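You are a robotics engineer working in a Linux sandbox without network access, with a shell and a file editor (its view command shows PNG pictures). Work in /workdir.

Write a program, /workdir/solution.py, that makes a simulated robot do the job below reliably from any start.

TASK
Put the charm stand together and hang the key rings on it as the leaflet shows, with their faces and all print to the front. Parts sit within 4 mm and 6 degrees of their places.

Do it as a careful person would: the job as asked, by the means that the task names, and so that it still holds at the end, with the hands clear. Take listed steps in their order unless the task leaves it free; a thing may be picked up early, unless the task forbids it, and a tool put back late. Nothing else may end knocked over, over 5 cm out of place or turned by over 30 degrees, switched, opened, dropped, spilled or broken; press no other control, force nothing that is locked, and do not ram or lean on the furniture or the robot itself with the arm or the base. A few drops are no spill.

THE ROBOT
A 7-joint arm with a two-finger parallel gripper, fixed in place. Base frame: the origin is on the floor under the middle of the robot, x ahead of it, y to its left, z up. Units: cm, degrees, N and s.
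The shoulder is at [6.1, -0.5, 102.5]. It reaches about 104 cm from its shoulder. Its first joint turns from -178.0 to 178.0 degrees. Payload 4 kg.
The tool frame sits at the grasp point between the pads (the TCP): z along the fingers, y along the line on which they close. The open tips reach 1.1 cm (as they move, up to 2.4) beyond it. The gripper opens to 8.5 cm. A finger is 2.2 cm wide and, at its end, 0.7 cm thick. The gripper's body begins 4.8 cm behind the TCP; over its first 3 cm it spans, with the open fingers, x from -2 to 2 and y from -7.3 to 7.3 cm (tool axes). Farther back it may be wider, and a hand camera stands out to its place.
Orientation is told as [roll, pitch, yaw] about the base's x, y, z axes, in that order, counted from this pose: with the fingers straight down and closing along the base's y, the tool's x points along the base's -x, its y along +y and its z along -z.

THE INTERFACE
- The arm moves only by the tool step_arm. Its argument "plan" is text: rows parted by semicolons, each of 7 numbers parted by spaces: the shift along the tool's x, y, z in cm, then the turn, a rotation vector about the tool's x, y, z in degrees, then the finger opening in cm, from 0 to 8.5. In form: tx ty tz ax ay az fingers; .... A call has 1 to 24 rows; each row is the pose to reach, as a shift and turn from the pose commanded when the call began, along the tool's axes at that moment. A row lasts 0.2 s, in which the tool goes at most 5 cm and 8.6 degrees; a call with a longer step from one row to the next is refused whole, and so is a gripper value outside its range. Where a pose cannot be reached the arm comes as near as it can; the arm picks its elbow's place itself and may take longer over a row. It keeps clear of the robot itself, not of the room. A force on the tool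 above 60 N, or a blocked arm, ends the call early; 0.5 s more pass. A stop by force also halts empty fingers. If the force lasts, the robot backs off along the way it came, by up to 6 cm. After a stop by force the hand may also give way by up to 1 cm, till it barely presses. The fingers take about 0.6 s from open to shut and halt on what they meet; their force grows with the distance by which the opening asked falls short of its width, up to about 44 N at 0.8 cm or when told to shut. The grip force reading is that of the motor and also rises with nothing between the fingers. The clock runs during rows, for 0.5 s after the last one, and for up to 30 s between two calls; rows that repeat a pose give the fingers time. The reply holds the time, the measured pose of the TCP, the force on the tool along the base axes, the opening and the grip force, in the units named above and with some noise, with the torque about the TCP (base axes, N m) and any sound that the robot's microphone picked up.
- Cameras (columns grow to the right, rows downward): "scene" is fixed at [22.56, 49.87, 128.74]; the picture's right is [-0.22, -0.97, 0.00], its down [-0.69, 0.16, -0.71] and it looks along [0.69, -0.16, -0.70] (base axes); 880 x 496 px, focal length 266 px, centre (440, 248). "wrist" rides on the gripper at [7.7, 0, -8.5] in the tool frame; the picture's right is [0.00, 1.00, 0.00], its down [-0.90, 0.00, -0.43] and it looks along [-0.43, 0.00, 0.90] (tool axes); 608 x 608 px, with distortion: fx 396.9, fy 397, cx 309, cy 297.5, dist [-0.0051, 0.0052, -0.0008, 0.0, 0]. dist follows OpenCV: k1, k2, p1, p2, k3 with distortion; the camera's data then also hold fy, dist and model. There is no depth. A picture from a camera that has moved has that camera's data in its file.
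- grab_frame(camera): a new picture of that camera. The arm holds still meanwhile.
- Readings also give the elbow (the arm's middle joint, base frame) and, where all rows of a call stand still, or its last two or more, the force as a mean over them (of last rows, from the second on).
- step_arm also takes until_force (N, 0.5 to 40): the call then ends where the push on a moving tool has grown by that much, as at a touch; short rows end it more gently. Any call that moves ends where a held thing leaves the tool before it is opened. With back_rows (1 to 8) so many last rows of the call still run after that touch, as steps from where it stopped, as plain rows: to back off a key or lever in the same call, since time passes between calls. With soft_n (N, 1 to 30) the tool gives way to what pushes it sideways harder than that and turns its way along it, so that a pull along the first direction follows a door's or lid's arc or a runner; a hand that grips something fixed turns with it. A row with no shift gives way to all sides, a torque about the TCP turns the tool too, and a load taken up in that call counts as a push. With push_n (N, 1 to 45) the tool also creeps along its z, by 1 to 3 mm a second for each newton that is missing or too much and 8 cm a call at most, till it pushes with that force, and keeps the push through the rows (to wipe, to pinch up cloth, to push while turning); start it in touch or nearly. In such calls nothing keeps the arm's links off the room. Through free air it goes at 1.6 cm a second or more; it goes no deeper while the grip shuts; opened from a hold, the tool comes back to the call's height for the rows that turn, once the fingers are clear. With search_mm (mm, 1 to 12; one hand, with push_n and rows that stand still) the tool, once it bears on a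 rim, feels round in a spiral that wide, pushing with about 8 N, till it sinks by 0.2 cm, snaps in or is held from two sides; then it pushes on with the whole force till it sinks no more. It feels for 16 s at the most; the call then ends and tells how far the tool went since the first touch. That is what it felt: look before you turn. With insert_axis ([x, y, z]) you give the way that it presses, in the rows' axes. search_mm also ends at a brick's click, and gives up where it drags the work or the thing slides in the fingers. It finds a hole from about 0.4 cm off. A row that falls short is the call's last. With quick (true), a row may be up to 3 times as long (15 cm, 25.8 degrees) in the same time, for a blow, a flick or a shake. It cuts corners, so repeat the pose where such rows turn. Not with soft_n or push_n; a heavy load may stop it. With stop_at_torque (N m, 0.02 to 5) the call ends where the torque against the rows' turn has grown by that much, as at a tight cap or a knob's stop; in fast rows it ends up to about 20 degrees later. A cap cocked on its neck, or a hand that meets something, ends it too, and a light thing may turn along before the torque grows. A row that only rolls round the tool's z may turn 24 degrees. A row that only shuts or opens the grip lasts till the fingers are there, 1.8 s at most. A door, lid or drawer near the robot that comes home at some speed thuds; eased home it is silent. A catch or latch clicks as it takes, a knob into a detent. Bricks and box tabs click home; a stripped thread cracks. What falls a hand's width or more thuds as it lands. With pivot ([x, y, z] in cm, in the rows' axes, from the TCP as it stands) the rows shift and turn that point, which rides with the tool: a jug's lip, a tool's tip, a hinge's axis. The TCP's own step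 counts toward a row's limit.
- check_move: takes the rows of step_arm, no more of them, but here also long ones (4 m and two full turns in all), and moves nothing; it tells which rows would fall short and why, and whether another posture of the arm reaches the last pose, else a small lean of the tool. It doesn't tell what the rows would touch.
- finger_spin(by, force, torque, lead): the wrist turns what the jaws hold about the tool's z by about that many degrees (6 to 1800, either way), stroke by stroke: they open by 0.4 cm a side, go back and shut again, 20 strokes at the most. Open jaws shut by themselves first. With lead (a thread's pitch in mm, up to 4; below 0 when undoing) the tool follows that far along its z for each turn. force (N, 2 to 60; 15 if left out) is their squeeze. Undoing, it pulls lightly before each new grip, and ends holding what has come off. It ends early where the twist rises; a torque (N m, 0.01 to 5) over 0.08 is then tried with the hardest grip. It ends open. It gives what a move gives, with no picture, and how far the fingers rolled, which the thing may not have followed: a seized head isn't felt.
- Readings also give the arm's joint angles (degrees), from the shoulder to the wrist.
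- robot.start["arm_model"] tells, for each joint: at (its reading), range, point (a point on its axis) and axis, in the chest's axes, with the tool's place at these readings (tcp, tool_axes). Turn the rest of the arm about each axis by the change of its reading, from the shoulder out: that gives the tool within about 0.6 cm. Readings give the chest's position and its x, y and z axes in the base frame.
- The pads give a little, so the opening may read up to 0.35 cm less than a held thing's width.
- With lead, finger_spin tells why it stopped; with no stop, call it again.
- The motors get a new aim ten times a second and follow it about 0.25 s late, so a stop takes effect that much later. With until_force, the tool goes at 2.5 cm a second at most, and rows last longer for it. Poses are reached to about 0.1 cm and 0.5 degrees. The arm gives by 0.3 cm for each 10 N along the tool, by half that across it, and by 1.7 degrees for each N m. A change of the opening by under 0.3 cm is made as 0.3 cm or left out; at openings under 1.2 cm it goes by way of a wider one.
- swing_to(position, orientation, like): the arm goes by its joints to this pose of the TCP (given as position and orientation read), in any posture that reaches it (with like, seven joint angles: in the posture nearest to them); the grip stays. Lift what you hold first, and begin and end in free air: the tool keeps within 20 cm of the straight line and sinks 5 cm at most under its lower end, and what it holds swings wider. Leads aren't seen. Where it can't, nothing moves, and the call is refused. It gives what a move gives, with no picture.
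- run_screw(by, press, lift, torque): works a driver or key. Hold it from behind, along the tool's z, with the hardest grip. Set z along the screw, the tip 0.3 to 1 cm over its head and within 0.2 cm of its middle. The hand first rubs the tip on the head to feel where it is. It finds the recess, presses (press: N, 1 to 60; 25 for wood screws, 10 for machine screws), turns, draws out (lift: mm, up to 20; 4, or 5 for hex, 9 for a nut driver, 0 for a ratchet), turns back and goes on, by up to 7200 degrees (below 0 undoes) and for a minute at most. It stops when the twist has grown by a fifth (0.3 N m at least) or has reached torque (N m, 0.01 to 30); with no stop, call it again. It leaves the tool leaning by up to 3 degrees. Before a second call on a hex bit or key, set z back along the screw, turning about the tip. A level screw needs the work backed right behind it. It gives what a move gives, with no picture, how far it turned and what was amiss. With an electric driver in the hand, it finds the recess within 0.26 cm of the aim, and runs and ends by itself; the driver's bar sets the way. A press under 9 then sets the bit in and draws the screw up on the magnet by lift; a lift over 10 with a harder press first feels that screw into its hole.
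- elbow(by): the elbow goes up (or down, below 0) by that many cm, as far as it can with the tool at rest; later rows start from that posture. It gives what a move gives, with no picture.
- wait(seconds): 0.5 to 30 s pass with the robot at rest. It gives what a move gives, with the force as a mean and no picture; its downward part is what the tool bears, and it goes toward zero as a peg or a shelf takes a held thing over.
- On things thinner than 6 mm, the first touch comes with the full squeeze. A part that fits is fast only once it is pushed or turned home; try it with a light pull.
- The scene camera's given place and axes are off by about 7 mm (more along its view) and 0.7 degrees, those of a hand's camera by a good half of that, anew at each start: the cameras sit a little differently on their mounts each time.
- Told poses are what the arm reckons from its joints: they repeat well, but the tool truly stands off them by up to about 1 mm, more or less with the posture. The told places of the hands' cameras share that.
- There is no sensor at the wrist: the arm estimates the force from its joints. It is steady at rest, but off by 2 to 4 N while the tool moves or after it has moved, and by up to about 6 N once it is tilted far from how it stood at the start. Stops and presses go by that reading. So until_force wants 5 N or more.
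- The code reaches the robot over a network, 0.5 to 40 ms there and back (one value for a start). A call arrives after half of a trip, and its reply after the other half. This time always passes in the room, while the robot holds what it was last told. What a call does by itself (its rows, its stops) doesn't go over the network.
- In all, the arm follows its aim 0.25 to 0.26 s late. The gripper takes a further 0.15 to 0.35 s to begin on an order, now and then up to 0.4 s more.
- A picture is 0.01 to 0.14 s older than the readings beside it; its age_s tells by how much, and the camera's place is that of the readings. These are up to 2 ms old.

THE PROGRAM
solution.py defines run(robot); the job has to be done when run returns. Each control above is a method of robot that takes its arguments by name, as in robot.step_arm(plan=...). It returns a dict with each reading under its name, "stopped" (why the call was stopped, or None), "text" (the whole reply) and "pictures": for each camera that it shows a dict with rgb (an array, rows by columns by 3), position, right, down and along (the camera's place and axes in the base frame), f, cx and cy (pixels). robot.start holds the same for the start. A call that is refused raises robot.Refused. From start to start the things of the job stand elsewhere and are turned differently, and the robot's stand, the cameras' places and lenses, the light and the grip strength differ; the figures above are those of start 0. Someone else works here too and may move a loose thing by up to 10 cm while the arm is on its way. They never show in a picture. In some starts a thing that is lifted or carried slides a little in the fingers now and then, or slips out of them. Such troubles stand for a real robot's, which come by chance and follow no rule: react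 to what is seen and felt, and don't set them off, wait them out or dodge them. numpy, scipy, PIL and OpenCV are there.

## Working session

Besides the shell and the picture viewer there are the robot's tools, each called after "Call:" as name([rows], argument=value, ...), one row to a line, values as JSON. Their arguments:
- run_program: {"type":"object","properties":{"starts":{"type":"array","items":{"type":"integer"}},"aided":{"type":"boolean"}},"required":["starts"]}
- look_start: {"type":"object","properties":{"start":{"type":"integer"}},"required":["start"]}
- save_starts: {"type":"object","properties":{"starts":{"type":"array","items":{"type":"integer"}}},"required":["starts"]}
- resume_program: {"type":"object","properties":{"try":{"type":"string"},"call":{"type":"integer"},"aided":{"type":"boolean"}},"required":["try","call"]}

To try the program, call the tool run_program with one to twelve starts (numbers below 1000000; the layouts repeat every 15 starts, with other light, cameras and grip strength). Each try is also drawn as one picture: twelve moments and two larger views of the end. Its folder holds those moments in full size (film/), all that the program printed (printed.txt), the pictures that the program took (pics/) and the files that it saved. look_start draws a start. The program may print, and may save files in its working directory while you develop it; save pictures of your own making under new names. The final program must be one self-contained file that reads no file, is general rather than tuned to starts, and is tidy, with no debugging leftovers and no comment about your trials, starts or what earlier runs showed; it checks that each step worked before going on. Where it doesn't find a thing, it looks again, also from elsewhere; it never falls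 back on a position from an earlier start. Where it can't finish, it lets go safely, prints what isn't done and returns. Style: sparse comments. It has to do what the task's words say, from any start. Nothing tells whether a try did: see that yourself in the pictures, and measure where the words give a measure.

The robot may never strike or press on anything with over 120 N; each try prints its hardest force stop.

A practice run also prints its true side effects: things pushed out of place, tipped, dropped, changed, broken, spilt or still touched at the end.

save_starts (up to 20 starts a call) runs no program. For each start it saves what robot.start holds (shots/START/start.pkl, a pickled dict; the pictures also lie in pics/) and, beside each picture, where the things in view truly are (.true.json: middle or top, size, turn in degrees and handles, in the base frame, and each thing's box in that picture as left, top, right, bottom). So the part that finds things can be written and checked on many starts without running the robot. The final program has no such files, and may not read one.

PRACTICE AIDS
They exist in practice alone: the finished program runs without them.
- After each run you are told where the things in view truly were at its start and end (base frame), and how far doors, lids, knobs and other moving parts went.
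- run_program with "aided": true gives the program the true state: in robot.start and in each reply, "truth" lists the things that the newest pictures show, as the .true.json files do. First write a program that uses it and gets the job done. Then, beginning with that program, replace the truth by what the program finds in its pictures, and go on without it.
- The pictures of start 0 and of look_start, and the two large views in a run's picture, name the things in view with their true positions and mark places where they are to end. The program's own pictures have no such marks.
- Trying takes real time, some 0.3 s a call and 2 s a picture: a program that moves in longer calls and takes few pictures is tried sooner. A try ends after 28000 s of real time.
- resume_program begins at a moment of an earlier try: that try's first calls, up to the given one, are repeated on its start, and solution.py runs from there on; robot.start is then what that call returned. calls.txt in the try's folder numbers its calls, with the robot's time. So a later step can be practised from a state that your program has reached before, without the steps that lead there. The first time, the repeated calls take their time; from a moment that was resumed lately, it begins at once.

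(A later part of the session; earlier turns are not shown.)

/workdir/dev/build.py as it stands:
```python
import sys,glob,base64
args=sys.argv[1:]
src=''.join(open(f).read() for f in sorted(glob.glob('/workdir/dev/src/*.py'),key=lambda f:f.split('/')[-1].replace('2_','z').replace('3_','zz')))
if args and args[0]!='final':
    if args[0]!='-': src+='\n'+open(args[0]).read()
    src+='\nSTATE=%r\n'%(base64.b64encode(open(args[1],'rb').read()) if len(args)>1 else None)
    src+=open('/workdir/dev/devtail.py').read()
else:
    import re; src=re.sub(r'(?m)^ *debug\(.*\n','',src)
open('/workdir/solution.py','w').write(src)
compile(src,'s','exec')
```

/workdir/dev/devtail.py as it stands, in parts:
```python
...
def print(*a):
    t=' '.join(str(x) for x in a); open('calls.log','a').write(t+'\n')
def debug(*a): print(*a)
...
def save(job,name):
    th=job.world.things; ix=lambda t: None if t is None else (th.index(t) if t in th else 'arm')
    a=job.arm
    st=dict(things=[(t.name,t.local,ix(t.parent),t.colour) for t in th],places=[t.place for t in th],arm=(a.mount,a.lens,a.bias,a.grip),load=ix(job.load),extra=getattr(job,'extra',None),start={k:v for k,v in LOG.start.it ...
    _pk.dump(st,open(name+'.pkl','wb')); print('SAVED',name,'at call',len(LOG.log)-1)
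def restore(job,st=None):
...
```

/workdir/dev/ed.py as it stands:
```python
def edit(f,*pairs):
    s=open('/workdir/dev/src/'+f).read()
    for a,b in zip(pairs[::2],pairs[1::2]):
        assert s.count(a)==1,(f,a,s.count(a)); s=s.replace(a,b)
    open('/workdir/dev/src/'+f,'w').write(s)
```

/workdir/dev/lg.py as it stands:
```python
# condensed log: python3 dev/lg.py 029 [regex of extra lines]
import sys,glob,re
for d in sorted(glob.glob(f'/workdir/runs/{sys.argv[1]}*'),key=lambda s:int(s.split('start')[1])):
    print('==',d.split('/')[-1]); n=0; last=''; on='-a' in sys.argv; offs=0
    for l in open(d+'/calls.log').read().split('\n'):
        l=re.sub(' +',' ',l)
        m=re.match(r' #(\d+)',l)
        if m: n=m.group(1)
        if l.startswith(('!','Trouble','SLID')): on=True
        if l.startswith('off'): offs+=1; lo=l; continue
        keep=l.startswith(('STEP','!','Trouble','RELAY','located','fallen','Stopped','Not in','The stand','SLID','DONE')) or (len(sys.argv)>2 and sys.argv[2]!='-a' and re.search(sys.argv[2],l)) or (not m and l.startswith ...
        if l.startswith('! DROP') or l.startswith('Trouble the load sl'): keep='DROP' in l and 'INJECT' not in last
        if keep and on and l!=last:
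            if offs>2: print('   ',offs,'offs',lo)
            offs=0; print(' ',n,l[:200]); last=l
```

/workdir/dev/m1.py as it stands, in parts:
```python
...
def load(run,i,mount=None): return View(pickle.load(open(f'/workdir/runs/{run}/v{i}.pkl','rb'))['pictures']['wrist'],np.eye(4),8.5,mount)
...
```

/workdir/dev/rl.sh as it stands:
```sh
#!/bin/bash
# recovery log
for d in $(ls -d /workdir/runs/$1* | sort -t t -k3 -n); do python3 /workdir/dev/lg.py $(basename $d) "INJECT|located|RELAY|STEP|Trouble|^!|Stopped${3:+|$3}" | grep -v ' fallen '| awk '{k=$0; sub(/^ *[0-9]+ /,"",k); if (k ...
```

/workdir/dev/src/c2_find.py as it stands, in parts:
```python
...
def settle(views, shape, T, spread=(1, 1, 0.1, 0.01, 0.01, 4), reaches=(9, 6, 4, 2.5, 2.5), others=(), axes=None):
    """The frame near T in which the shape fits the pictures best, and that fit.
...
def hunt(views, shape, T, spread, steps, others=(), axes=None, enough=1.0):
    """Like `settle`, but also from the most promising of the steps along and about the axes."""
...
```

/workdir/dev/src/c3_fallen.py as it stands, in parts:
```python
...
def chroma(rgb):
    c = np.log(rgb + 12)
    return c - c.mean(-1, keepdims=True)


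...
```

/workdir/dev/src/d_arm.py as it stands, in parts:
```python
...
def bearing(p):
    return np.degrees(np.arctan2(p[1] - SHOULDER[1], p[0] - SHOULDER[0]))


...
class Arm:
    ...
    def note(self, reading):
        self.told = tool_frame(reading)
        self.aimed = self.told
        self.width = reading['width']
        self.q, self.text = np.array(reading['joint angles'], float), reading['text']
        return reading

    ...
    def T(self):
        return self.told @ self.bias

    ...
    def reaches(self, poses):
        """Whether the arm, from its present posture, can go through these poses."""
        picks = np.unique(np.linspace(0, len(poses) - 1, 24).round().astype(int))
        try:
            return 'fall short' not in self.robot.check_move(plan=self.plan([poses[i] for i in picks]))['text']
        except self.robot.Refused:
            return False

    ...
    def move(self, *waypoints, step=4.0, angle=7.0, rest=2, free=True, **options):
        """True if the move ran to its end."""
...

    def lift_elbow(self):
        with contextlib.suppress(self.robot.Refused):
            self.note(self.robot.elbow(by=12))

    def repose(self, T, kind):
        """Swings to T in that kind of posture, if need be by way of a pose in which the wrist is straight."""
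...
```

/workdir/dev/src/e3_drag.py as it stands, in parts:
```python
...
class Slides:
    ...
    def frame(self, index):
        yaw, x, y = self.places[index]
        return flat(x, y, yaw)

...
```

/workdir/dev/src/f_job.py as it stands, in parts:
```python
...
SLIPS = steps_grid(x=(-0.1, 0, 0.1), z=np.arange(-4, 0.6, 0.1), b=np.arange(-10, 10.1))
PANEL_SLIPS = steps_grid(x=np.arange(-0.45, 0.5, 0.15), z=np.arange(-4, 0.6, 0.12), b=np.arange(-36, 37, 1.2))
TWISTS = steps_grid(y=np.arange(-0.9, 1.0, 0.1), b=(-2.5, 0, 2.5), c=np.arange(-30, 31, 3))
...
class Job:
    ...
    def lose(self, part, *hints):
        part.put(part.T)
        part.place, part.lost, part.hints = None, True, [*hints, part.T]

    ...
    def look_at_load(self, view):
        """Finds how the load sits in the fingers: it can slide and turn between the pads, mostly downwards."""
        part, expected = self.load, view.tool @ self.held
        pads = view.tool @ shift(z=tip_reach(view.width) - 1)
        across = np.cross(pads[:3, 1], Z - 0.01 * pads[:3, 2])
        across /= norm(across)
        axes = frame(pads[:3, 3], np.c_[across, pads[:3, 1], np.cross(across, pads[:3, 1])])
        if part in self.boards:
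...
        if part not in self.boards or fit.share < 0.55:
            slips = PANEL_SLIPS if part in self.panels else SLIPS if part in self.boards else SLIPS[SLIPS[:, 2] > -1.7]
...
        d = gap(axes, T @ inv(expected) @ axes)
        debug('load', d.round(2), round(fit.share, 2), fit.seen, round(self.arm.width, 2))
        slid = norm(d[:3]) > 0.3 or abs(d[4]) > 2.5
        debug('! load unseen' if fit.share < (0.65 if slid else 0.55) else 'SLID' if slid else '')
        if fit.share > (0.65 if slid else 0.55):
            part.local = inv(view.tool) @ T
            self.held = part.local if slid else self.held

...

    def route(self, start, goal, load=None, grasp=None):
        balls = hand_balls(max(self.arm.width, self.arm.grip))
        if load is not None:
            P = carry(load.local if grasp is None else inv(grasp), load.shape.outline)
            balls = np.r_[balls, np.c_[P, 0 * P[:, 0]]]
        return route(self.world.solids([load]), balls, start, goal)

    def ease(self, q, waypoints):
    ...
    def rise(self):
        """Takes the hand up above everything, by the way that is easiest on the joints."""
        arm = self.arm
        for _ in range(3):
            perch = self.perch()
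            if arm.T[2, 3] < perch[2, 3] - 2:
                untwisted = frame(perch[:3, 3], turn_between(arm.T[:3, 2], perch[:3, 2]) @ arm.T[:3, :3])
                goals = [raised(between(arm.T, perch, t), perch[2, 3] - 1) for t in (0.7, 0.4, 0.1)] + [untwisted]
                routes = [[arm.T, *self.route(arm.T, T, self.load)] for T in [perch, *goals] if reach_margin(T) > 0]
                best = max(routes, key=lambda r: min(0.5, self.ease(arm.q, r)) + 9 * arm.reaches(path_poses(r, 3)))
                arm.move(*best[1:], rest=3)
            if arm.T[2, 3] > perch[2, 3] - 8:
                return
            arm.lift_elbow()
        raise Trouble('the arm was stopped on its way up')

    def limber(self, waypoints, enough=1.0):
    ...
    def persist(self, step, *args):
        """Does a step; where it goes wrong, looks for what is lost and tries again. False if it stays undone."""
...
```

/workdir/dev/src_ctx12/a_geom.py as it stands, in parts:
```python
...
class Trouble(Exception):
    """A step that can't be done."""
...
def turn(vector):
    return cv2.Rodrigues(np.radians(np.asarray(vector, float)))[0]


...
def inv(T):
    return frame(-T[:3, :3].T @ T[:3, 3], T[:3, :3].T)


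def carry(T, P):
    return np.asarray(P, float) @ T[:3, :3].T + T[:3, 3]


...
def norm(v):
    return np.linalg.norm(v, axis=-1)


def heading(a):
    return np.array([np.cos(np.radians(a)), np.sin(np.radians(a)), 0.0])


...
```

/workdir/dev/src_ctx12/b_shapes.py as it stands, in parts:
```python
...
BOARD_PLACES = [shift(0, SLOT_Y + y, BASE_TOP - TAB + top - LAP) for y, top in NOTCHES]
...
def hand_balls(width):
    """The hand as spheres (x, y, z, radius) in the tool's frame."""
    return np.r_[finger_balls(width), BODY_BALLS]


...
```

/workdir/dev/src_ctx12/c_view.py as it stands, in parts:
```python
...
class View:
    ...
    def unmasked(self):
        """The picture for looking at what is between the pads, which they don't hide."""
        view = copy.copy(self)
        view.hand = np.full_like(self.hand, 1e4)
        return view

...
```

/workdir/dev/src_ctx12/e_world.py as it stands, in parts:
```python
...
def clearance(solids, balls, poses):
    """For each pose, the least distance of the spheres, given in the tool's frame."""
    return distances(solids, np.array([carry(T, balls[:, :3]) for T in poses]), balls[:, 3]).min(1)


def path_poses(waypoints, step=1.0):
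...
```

Call:
resume_program(try="041_start155", call=155)

```text
start 155: the program crashed; ended at 284 s after 21 calls; force stops 0; side effects: none; picture: runs/042_start155/film.png
truly, at the start (base frame, cm): slotted stand base middle [63.7, 38.6, 75.2], turned -28.0 degrees; stepped side panel middle [82.3, 22.7, 85.4], turned -20.0 degrees; stepped side panel middle [89.4, 20.2, 85.4], turned -20.0 degrees; peg rail middle [40.5, 43.8, 76.1], turned 49.0 degrees; peg rail middle [36.0, 47.8, 76.1], turned 49.0 degrees; header sign middle [30.5, 52.6, 78.4], turned 49.0 degrees; price tag middle [70.6, 15.5, 76.5], turned -58.0 degrees; pink clay dish middle [63.3, 11.8, 75.1], turned -65.0 degrees; green clay dish middle [74.7, -6.3, 75.1], turned 152.0 degrees; orange cat key ring middle [38.2, 30.1, 77.3], turned -49.0 degrees; green cat key ring middle [50.4, 16.1, 77.3], turned -49.0 degrees; orange cat key ring middle [42.2, 25.4, 77.3], turned -49.0 degrees; green cat key ring middle [46.3, 20.7, 77.3], turned -49.0 degrees; blue bear key ring middle [46.8, 29.4, 77.3], turned -49.0 degrees; yellow bear key ring middle [50.8, 24.7, 77.3], turned -49.0 degrees; blue bear key ring middle [54.9, 20.0, 77.3], turned -49.0 degrees
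truly, at the end (base frame, cm): slotted stand base middle [63.8, 38.5, 75.2], turned -14.0 degrees; stepped side panel middle [75.3, 38.7, 85.4], turned -14.0 degrees; stepped side panel middle [53.6, 44.0, 85.4], turned -14.0 degrees; peg rail middle [64.4, 41.1, 95.2], turned -14.0 degrees; peg rail middle [63.4, 37.2, 86.4], turned -14.0 degrees; header sign middle [39.1, 51.4, 75.9], turned 46.0 degrees; price tag middle [70.6, 15.5, 76.5], turned -58.0 degrees; pink clay dish middle [63.3, 11.8, 75.1], turned -65.0 degrees; green clay dish middle [74.7, -6.3, 75.1], turned 152.0 degrees; orange cat key ring middle [38.2, 30.1, 77.3], turned -49.0 degrees; green cat key ring middle [50.4, 16.1, 77.3], turned -49.0 degrees; orange cat key ring middle [42.2, 25.4, 77.3], turned -49.0 degrees; green cat key ring middle [46.3, 20.7, 77.3], turned -49.0 degrees; blue bear key ring middle [46.8, 29.4, 77.3], turned -49.0 degrees; yellow bear key ring middle [50.8, 24.7, 77.3], turned -49.0 degrees; blue bear key ring middle [54.9, 20.0, 77.3], turned -49.0 degrees
Traceback (most recent call last):
  File "solution.py", line 2316, in run
    try: _run(LOG)
         ~~~~^^^^^
  File "solution.py", line 2293, in run
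    j.rise(); print('UP',j.arm.T[:3,3],j.arm.q)
    ~~~~~~^^
  File "solution.py", line 1966, in rise
    raise Trouble('the arm was stopped on its way up')
<run_path>.Trouble: the arm was stopped on its way up
```

```bash
cd /workdir && tr -s ' ' < runs/042_start155/calls.log | cut -c1-330; python3 - <<'E'
import pickle
L=pickle.load(open('/workdir/runs/042_start155/log.pkl','rb'))
for n,k,r in L:
    if n=='elbow': print(r['text'][:200].replace('\n',' | '),r['elbow'],r['joint angles'])
E
```

```text
 #6 step_ t=280 p=[39.56, 52.44, 104.09] w=8.47 F=[-1, -2, 0] q= out of reach, approached as far as the arm can: row 1 (row 1: the arm would meet the robot's body; short by 1.3 cm and 3.0 degrees)
 #7 elbow by=12 t=281 p=[39.56, 52.44, 104.09] w=8.47 F=[-1, -2, 0] q= out of reach, approached as far as the arm can: row 1
 #13 step_ t=282 p=[39.56, 52.44, 104.09] w=8.47 F=[-1, -2, 0] q= out of reach, approached as far as the arm can: row 1 (row 1: the arm would meet the robot's body; short by 1.3 cm and 3.0 degrees)
 #14 elbow by=12 t=282 p=[39.56, 52.44, 104.09] w=8.47 F=[-1, -2, 0] q= out of reach, approached as far as the arm can: row 1
 #20 step_ t=283 p=[39.56, 52.44, 104.09] w=8.47 F=[-1, -2, 0] q= out of reach, approached as far as the arm can: row 1 (row 1: the arm would meet the robot's body; short by 1.3 cm and 3.0 degrees)
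 #21 elbow by=12 t=284 p=[39.56, 52.44, 104.09] w=8.47 F=[-1, -2, 0] q= out of reach, approached as far as the arm can: row 1
time: 280.8 | position: [39.56, 52.44, 104.09] | orientation: [-0.1, 42.0, -152.7] | ft_force: [-1.0, -2.5, 0.0] | ft_torque: [0.34, 0.04, -0.02] | width: 8.47 | grasp_force: 0.2 | joint angles: [109.9, 34.9, 64.3, [-1.49, 23.4, 136.7] [109.9, 34.9, 64.3, 93.2, -17.3, 32.6, -22.3]
time: 282.4 | position: [39.56, 52.44, 104.09] | orientation: [-0.1, 42.0, -152.7] | ft_force: [-0.9, -2.3, -0.1] | ft_torque: [0.33, 0.03, -0.01] | width: 8.47 | grasp_force: 0.0 | joint angles: [109.9, 34.9, 64.3 [-1.49, 23.4, 136.7] [109.9, 34.9, 64.3, 93.2, -17.3, 32.6, -22.3]
time: 284.1 | position: [39.56, 52.44, 104.09] | orientation: [-0.1, 42.0, -152.7] | ft_force: [-0.9, -2.4, 0.1] | ft_torque: [0.34, 0.03, -0.01] | width: 8.47 | grasp_force: 0.1 | joint angles: [109.9, 34.9, 64.3, [-1.49, 23.4, 136.7] [109.9, 34.9, 64.3, 93.2, -17.3, 32.6, -22.3]
```

```bash
cd /workdir && cat > dev/x12.py <<'E'
def run(robot):
    j=Job(robot); restore(j); a=j.arm
    for d in itertools.product((-1,0,1),repeat=3):
        if any(d):
            d=np.array(d); print(d,[a.reaches(path_poses([a.T,frame(d/norm(d)*s)@a.T],3)) for s in (4,10,20)])
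    for by in (-6,):
        r=robot.elbow(by=by); print(r['elbow'],r['text'][-80:]); a.note(r)
    try: j.rise(); print('UP',a.T[:3,3],a.q)
    except Trouble as e: print(e)
E
python3 dev/build.py dev/x12.py runs/041_start155/end.pkl; python3 - <<'E'
from PIL import Image
import glob
fs=['/workdir/runs/041_start155/film/11_326s.png']+[sorted(glob.glob('/workdir/runs/041_start155/film/*'))[i] for i in (0,3,5)]
W=Image.new('RGB',(1760,992))
for i,f in enumerate(fs): W.paste(Image.open(f).resize((880,496)),(880*(i%2),496*(i//2)))
W.save('/workdir/pics/a.png')
E
```

```text
(no output)
```

Call:
resume_program(try="041_start155", call=155)

```text
start 155: the program ran to its end; ended at 285 s after 100 calls; force stops 0; side effects: none; picture: runs/043_start155/film.png
truly, at the start (base frame, cm): slotted stand base middle [63.7, 38.6, 75.2], turned -28.0 degrees; stepped side panel middle [82.3, 22.7, 85.4], turned -20.0 degrees; stepped side panel middle [89.4, 20.2, 85.4], turned -20.0 degrees; peg rail middle [40.5, 43.8, 76.1], turned 49.0 degrees; peg rail middle [36.0, 47.8, 76.1], turned 49.0 degrees; header sign middle [30.5, 52.6, 78.4], turned 49.0 degrees; price tag middle [70.6, 15.5, 76.5], turned -58.0 degrees; pink clay dish middle [63.3, 11.8, 75.1], turned -65.0 degrees; green clay dish middle [74.7, -6.3, 75.1], turned 152.0 degrees; orange cat key ring middle [38.2, 30.1, 77.3], turned -49.0 degrees; green cat key ring middle [50.4, 16.1, 77.3], turned -49.0 degrees; orange cat key ring middle [42.2, 25.4, 77.3], turned -49.0 degrees; green cat key ring middle [46.3, 20.7, 77.3], turned -49.0 degrees; blue bear key ring middle [46.8, 29.4, 77.3], turned -49.0 degrees; yellow bear key ring middle [50.8, 24.7, 77.3], turned -49.0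 degrees; blue bear key ring middle [54.9, 20.0, 77.3], turned -49.0 degrees
truly, at the end (base frame, cm): slotted stand base middle [63.8, 38.5, 75.2], turned -14.0 degrees; stepped side panel middle [75.3, 38.7, 85.4], turned -14.0 degrees; stepped side panel middle [53.6, 44.0, 85.4], turned -14.0 degrees; peg rail middle [64.4, 41.1, 95.2], turned -14.0 degrees; peg rail middle [63.4, 37.2, 86.4], turned -14.0 degrees; header sign middle [39.1, 51.4, 75.9], turned 46.0 degrees; price tag middle [70.6, 15.5, 76.5], turned -58.0 degrees; pink clay dish middle [63.3, 11.8, 75.1], turned -65.0 degrees; green clay dish middle [74.7, -6.3, 75.1], turned 152.0 degrees; orange cat key ring middle [38.2, 30.1, 77.3], turned -49.0 degrees; green cat key ring middle [50.4, 16.1, 77.3], turned -49.0 degrees; orange cat key ring middle [42.2, 25.4, 77.3], turned -49.0 degrees; green cat key ring middle [46.3, 20.7, 77.3], turned -49.0 degrees; blue bear key ring middle [46.8, 29.4, 77.3], turned -49.0 degrees; yellow bear key ring middle [50.8, 24.7, 77.3], turned -49.0 degrees; blue bear key ring middle [54.9, 20.0, 77.3], turned -49.0 degrees
```

View /workdir/pics/a.png

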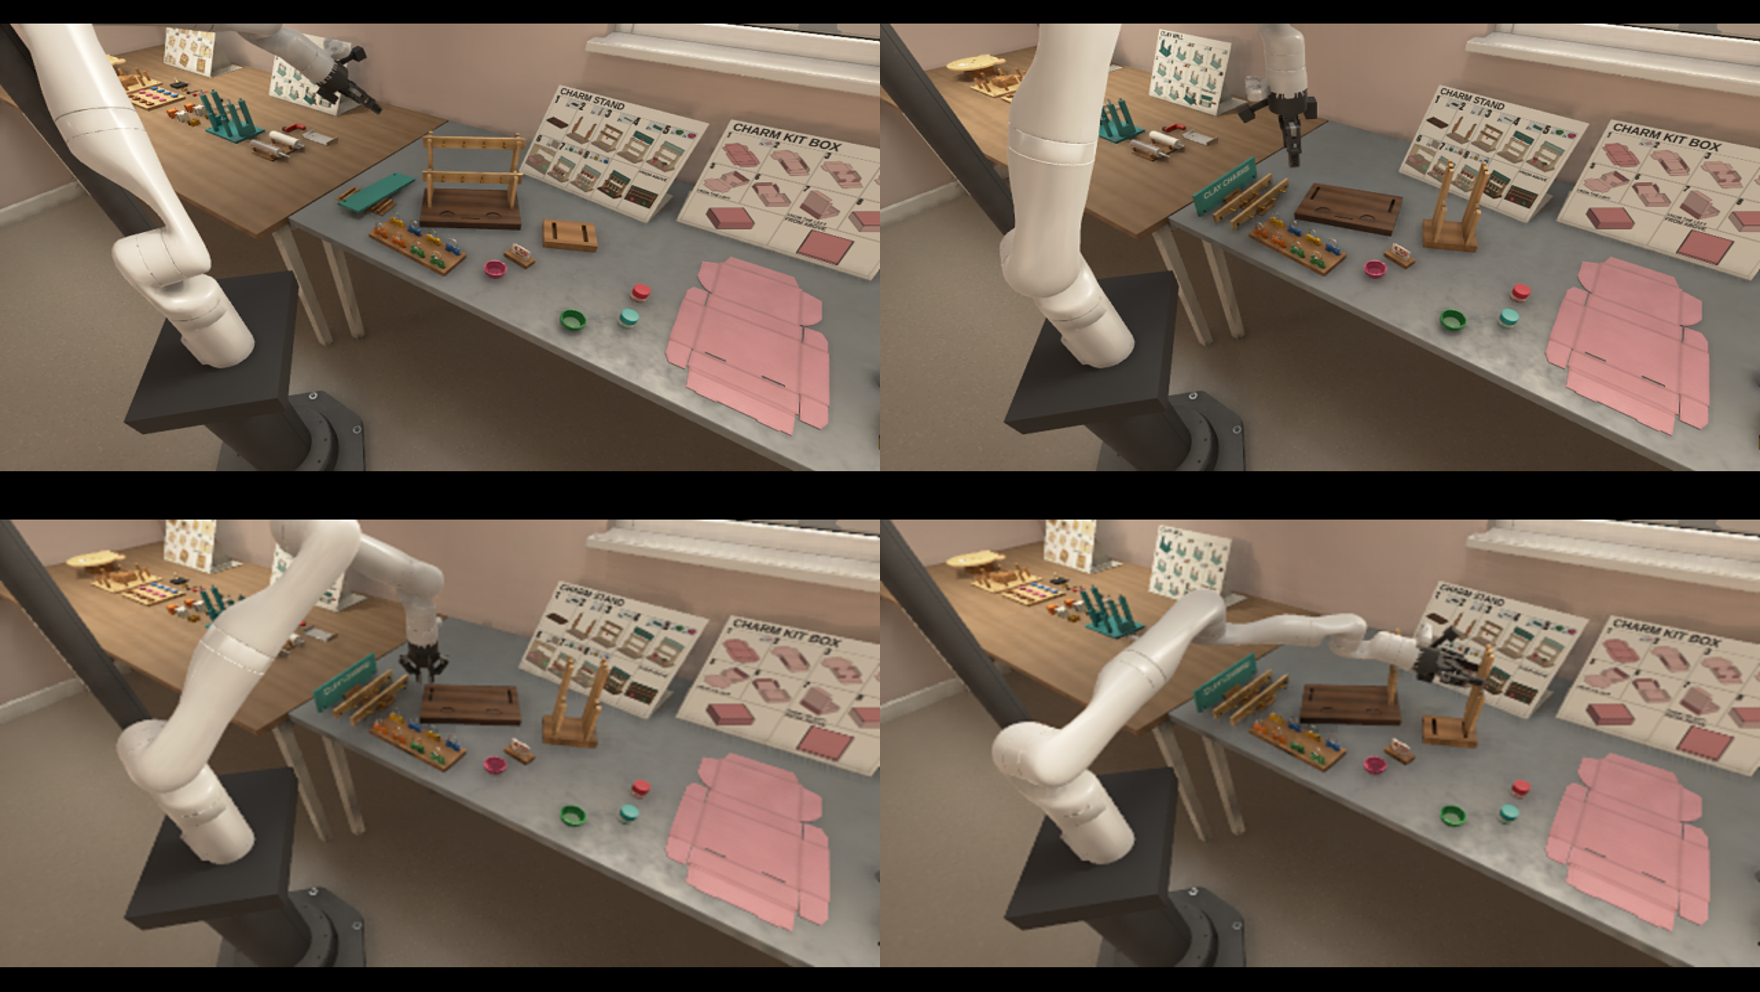

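```bash
cd /workdir && tr -s ' ' < runs/043_start155/calls.log | cut -c1-230
```

```text
[-1 -1 -1] [False, False, False]
[-1 -1 0] [False, False, False]
[-1 -1 1] [False, False, False]
[-1 0 -1] [False, False, False]
[-1 0 0] [False, False, False]
[-1 0 1] [False, False, False]
[-1 1 -1] [True, True, False]
[-1 1 0] [True, False, True]
[-1 1 1] [False, False, False]
[ 0 -1 -1] [False, False, False]
[ 0 -1 0] [False, False, False]
[ 0 -1 1] [False, False, False]
[ 0 0 -1] [True, True, True]
[0 0 1] [False, False, False]
[ 0 1 -1] [True, True, True]
[0 1 0] [True, True, True]
[0 1 1] [True, True, True]
[ 1 -1 -1] [True, True, True]
[ 1 -1 0] [True, True, True]
[ 1 -1 1] [False, False, False]
[ 1 0 -1] [True, True, True]
[1 0 0] [True, True, True]
[1 0 1] [True, True, True]
[ 1 1 -1] [True, True, True]
[1 1 0] [True, True, True]
[1 1 1] [True, True, True]
 #79 elbow by=-6 t=280 p=[39.56, 52.44, 104.09] w=8.47 F=[-1, -2, 0] q= out of reach, approached as far as the arm can: row 1
[-1.49, 23.4, 136.7] 3, 0.01, 102.49]
chest axes: [[1.0, 0.0, 0.0], [0.0, 1.0, 0.0], [0.0, 0.0, 1.0]]
 #85 step_ t=281 p=[39.56, 52.44, 104.09] w=8.47 F=[-1, -2, 0] q= out of reach, approached as far as the arm can: row 1 (row 1: the arm would meet the robot's body; short by 1.3 cm and 3.0 degrees)
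 #86 elbow by=12 t=282 p=[39.56, 52.44, 104.09] w=8.47 F=[-1, -2, 0] q= out of reach, approached as far as the arm can: row 1
 #92 step_ t=283 p=[39.56, 52.44, 104.09] w=8.47 F=[-1, -2, 0] q= out of reach, approached as far as the arm can: row 1 (row 1: the arm would meet the robot's body; short by 1.3 cm and 3.0 degrees)
 #93 elbow by=12 t=284 p=[39.56, 52.44, 104.09] w=8.47 F=[-1, -2, 0] q= out of reach, approached as far as the arm can: row 1
 #99 step_ t=284 p=[39.56, 52.44, 104.09] w=8.47 F=[-1, -2, 0] q= out of reach, approached as far as the arm can: row 1 (row 1: the arm would meet the robot's body; short by 1.3 cm and 3.0 degrees)
 #100 elbow by=12 t=285 p=[39.56, 52.44, 104.09] w=8.47 F=[-1, -2, 0] q= out of reach, approached as far as the arm can: row 1
the arm was stopped on its way up
```

```bash
cd /workdir/dev && python3 - <<'E'
from ed import edit
edit('d_arm.py','''    def lift_elbow(self):
        with contextlib.suppress(self.robot.Refused):
            self.note(self.robot.elbow(by=12))

''','')
edit('f_job.py','''            arm.lift_elbow()
        raise Trouble('the arm was stopped on its way up')
''','''            self.sidestep()
        raise Trouble('the arm was stopped on its way up')

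    def sidestep(self):
        """Moves the hand outwards, for when the arm has come too near the robot's own stand."""
        arm, solids = self.arm, self.world.solids([self.load])
        for angle in (0, -45, 45, -90, 90):
            goal = frame(12 * heading(bearing(arm.T[:3, 3]) + angle) + 5 * Z) @ arm.T
            room = clearance(solids, self.bulk(self.load), path_poses([arm.T, goal], 2))
            if room.min() >= min(room[0], 2) and arm.reaches(path_poses([arm.T, goal], 2)):
                arm.move(goal, step=2)
                return
''','''    def route(self, start, goal, load=None, grasp=None):
        balls = hand_balls(max(self.arm.width, self.arm.grip))
        if load is not None:
            P = carry(load.local if grasp is None else inv(grasp), load.shape.outline)
            balls = np.r_[balls, np.c_[P, 0 * P[:, 0]]]
        return route(self.world.solids([load]), balls, start, goal)
''','''    def bulk(self, load, grasp=None):
        """The hand and its load as spheres."""
        balls = hand_balls(max(self.arm.width, self.arm.grip))
        if load is not None:
            P = carry(load.local if grasp is None else inv(grasp), load.shape.outline)
            balls = np.r_[balls, np.c_[P, 0 * P[:, 0]]]
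        return balls

    def route(self, start, goal, load=None, grasp=None):
        return route(self.world.solids([load]), self.bulk(load, grasp), start, goal)
''')
E
cat > x12.py <<'E'
def run(robot):
    j=Job(robot); restore(j); h=j.boards[2]; h.parent=None; h.local=frame((43.6,54.6,87.9),turn(Z*40)); j.lose(h); h.tint=chroma(np.array([60.,140,125]))
    j.persist(j.assemble,[h],BOARD_PLACES[2]); j.rise(); print('DONE')
E
cd .. && python3 dev/build.py dev/x12.py runs/041_start155/end.pkl
```

```text
(no output)
```

Call:
resume_program(try="041_start155", call=155)

```text
start 155: the program ran to its end; ended at 413 s after 85 calls; force stops 0; side effects: none; picture: runs/044_start155/film.png
truly, at the start (base frame, cm): slotted stand base middle [63.7, 38.6, 75.2], turned -28.0 degrees; stepped side panel middle [82.3, 22.7, 85.4], turned -20.0 degrees; stepped side panel middle [89.4, 20.2, 85.4], turned -20.0 degrees; peg rail middle [40.5, 43.8, 76.1], turned 49.0 degrees; peg rail middle [36.0, 47.8, 76.1], turned 49.0 degrees; header sign middle [30.5, 52.6, 78.4], turned 49.0 degrees; price tag middle [70.6, 15.5, 76.5], turned -58.0 degrees; pink clay dish middle [63.3, 11.8, 75.1], turned -65.0 degrees; green clay dish middle [74.7, -6.3, 75.1], turned 152.0 degrees; orange cat key ring middle [38.2, 30.1, 77.3], turned -49.0 degrees; green cat key ring middle [50.4, 16.1, 77.3], turned -49.0 degrees; orange cat key ring middle [42.2, 25.4, 77.3], turned -49.0 degrees; green cat key ring middle [46.3, 20.7, 77.3], turned -49.0 degrees; blue bear key ring middle [46.8, 29.4, 77.3], turned -49.0 degrees; yellow bear key ring middle [50.8, 24.7, 77.3], turned -49.0 degrees; blue bear key ring middle [54.9, 20.0, 77.3], turned -49.0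 degrees
truly, at the end (base frame, cm): slotted stand base middle [63.8, 38.5, 75.2], turned -14.0 degrees; stepped side panel middle [75.3, 38.7, 85.4], turned -14.0 degrees; stepped side panel middle [53.6, 44.0, 85.4], turned -14.0 degrees; peg rail middle [64.4, 41.1, 95.2], turned -14.0 degrees; peg rail middle [63.4, 37.2, 86.4], turned -14.0 degrees; header sign middle [65.3, 44.9, 97.5], turned -14.0 degrees; price tag middle [70.6, 15.5, 76.5], turned -58.0 degrees; pink clay dish middle [63.3, 11.8, 75.1], turned -65.0 degrees; green clay dish middle [74.7, -6.3, 75.1], turned 152.0 degrees; orange cat key ring middle [38.2, 30.1, 77.3], turned -49.0 degrees; green cat key ring middle [50.4, 16.1, 77.3], turned -49.0 degrees; orange cat key ring middle [42.2, 25.4, 77.3], turned -49.0 degrees; green cat key ring middle [46.3, 20.7, 77.3], turned -49.0 degrees; blue bear key ring middle [46.8, 29.4, 77.3], turned -49.0 degrees; yellow bear key ring middle [50.8, 24.7, 77.3], turned -49.0 degrees; blue bear key ring middle [54.9, 20.0, 77.3], turned -49.0 degrees
```

```bash
cd /workdir && tr -s ' ' < runs/044_start155/calls.log | cut -c1-170 | head -14;  dev/rl.sh 044; grep -E "^(located|RELAY|STEP|seen|Trouble|DONE)" runs/044_start155/calls.log | cut -c1-120
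```

```text
ease -0.3 [1. 1. 1. 1. 1.]
 #7 step_ t=280 p=[39.56, 52.44, 104.09] w=8.47 F=[-1, -2, 0] q= out of reach, approached as far as the arm can: row 1 (row 1: the arm would meet the robot's body; short 
 #9 step_ t=283 p=[45.97, 62.61, 109.03] w=8.47 F=[-1, -2, -1] q=[91, 45, 56, 59, -21, 51, -23] 
 #15 step_ t=286 p=[34.36, 44.47, 114.69] w=8.47 F=[1, 0, 0] q=[99, 5, 47, 95, -7, 45, 7] 
 #16 swing t=289 p=[34.42, 44.38, 114.61] w=8.47 F=[2, 0, 0] q=[60, 4, 3, 94, 0, 45, 0] 
 #18 step_ t=292 p=[47.34, 34.44, 110.81] w=8.47 F=[-1, 0, 0] q=[3, 25, -15, 84, -46, 71, 99] 
 #21 step_ t=295 p=[38.93, 47.86, 118.62] w=8.47 F=[-1, -3, -1] q=[65, 23, 18, 54, -9, 82, 5] 
 #24 step_ t=298 p=[31.97, 37.73, 110.91] w=8.47 F=[0, 2, -2] q= 
 reg [ 0.1 -0.12 -0.03 -0.13 -0.11 -0.09 -0.1 -0.03 0.18 -0.19 -0.04 0.05 -0.09 -0.11 -0.01] 0.83
fallen [0.82 0.82 0.82 0.82 0.82] 0.96
 flip 100 0.3
 flip 100 -0.3
 flip 50 -0.3
 flip 50 0.3
== 044_start155
located header [38.9 51.4 75.8] axes up [-0.11  0.99  0.  ]
RELAY header 7.800000000000001 [ 0.7 -0.4  3.9] [ 0.5  -0.87  0.  ] [[0.0, 0.0, 1.0], [0.0, -1.0, 0.0]]
located header [63.7 43.6 97.1] axes up [-0.    0.99  0.1 ]
STEP header 0.16 tilt 45 0.9 2.2
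seen header [ 0.02  0.05  0.02  0.67 -0.08 -0.01] 0.99 312
DONE
```

```bash
cd /workdir/dev && python3 - <<'E'
from ed import edit
edit('f_job.py','''        if part in self.boards:
            T, fit = settle([view], part.shape, expected, (0.08, 0.03, 0.15, 0.2, 0.4, 0.2), axes=axes)
        if part not in self.boards or fit.share < 0.55:
            slips = PANEL_SLIPS if part in self.panels else SLIPS if part in self.boards else SLIPS[SLIPS[:, 2] > -1.7]
            T, fit = hunt([view.unmasked()], part.shape, expected, (0.08, 0.03, 0.4, 0.2, 1.5, 0.2), slips, (), axes)
''','''        T, fit, deepest = None, None, -4.1 if part in self.panels + self.boards else -1.7
        if part in self.boards:
            T, fit = settle([view], part.shape, expected, (0.08, 0.03, 0.15, 0.2, 0.4, 0.2), axes=axes)
        for slips in [SWINGS] if part in self.panels else [SLIPS, SWINGS]:
            if fit is None or fit.share < 0.6:
                T, fit = hunt([view.unmasked()], part.shape, expected, (0.08, 0.03, 0.4, 0.2, 1.5, 0.2),
                              slips[slips[:, 2] > deepest], (), axes)
''','PANEL_SLIPS =','SWINGS =',
"""        debug('! load unseen' if fit.share < (0.65 if slid else 0.55) else 'SLID' if slid else '')
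""","""        debug('! load unseen' if fit.share < (0.65 if slid else 0.55) else 'SLID') if slid or fit.share < 0.55 else 0
""")
E
./go.sh '()' 99
```

```text
(no output)
```

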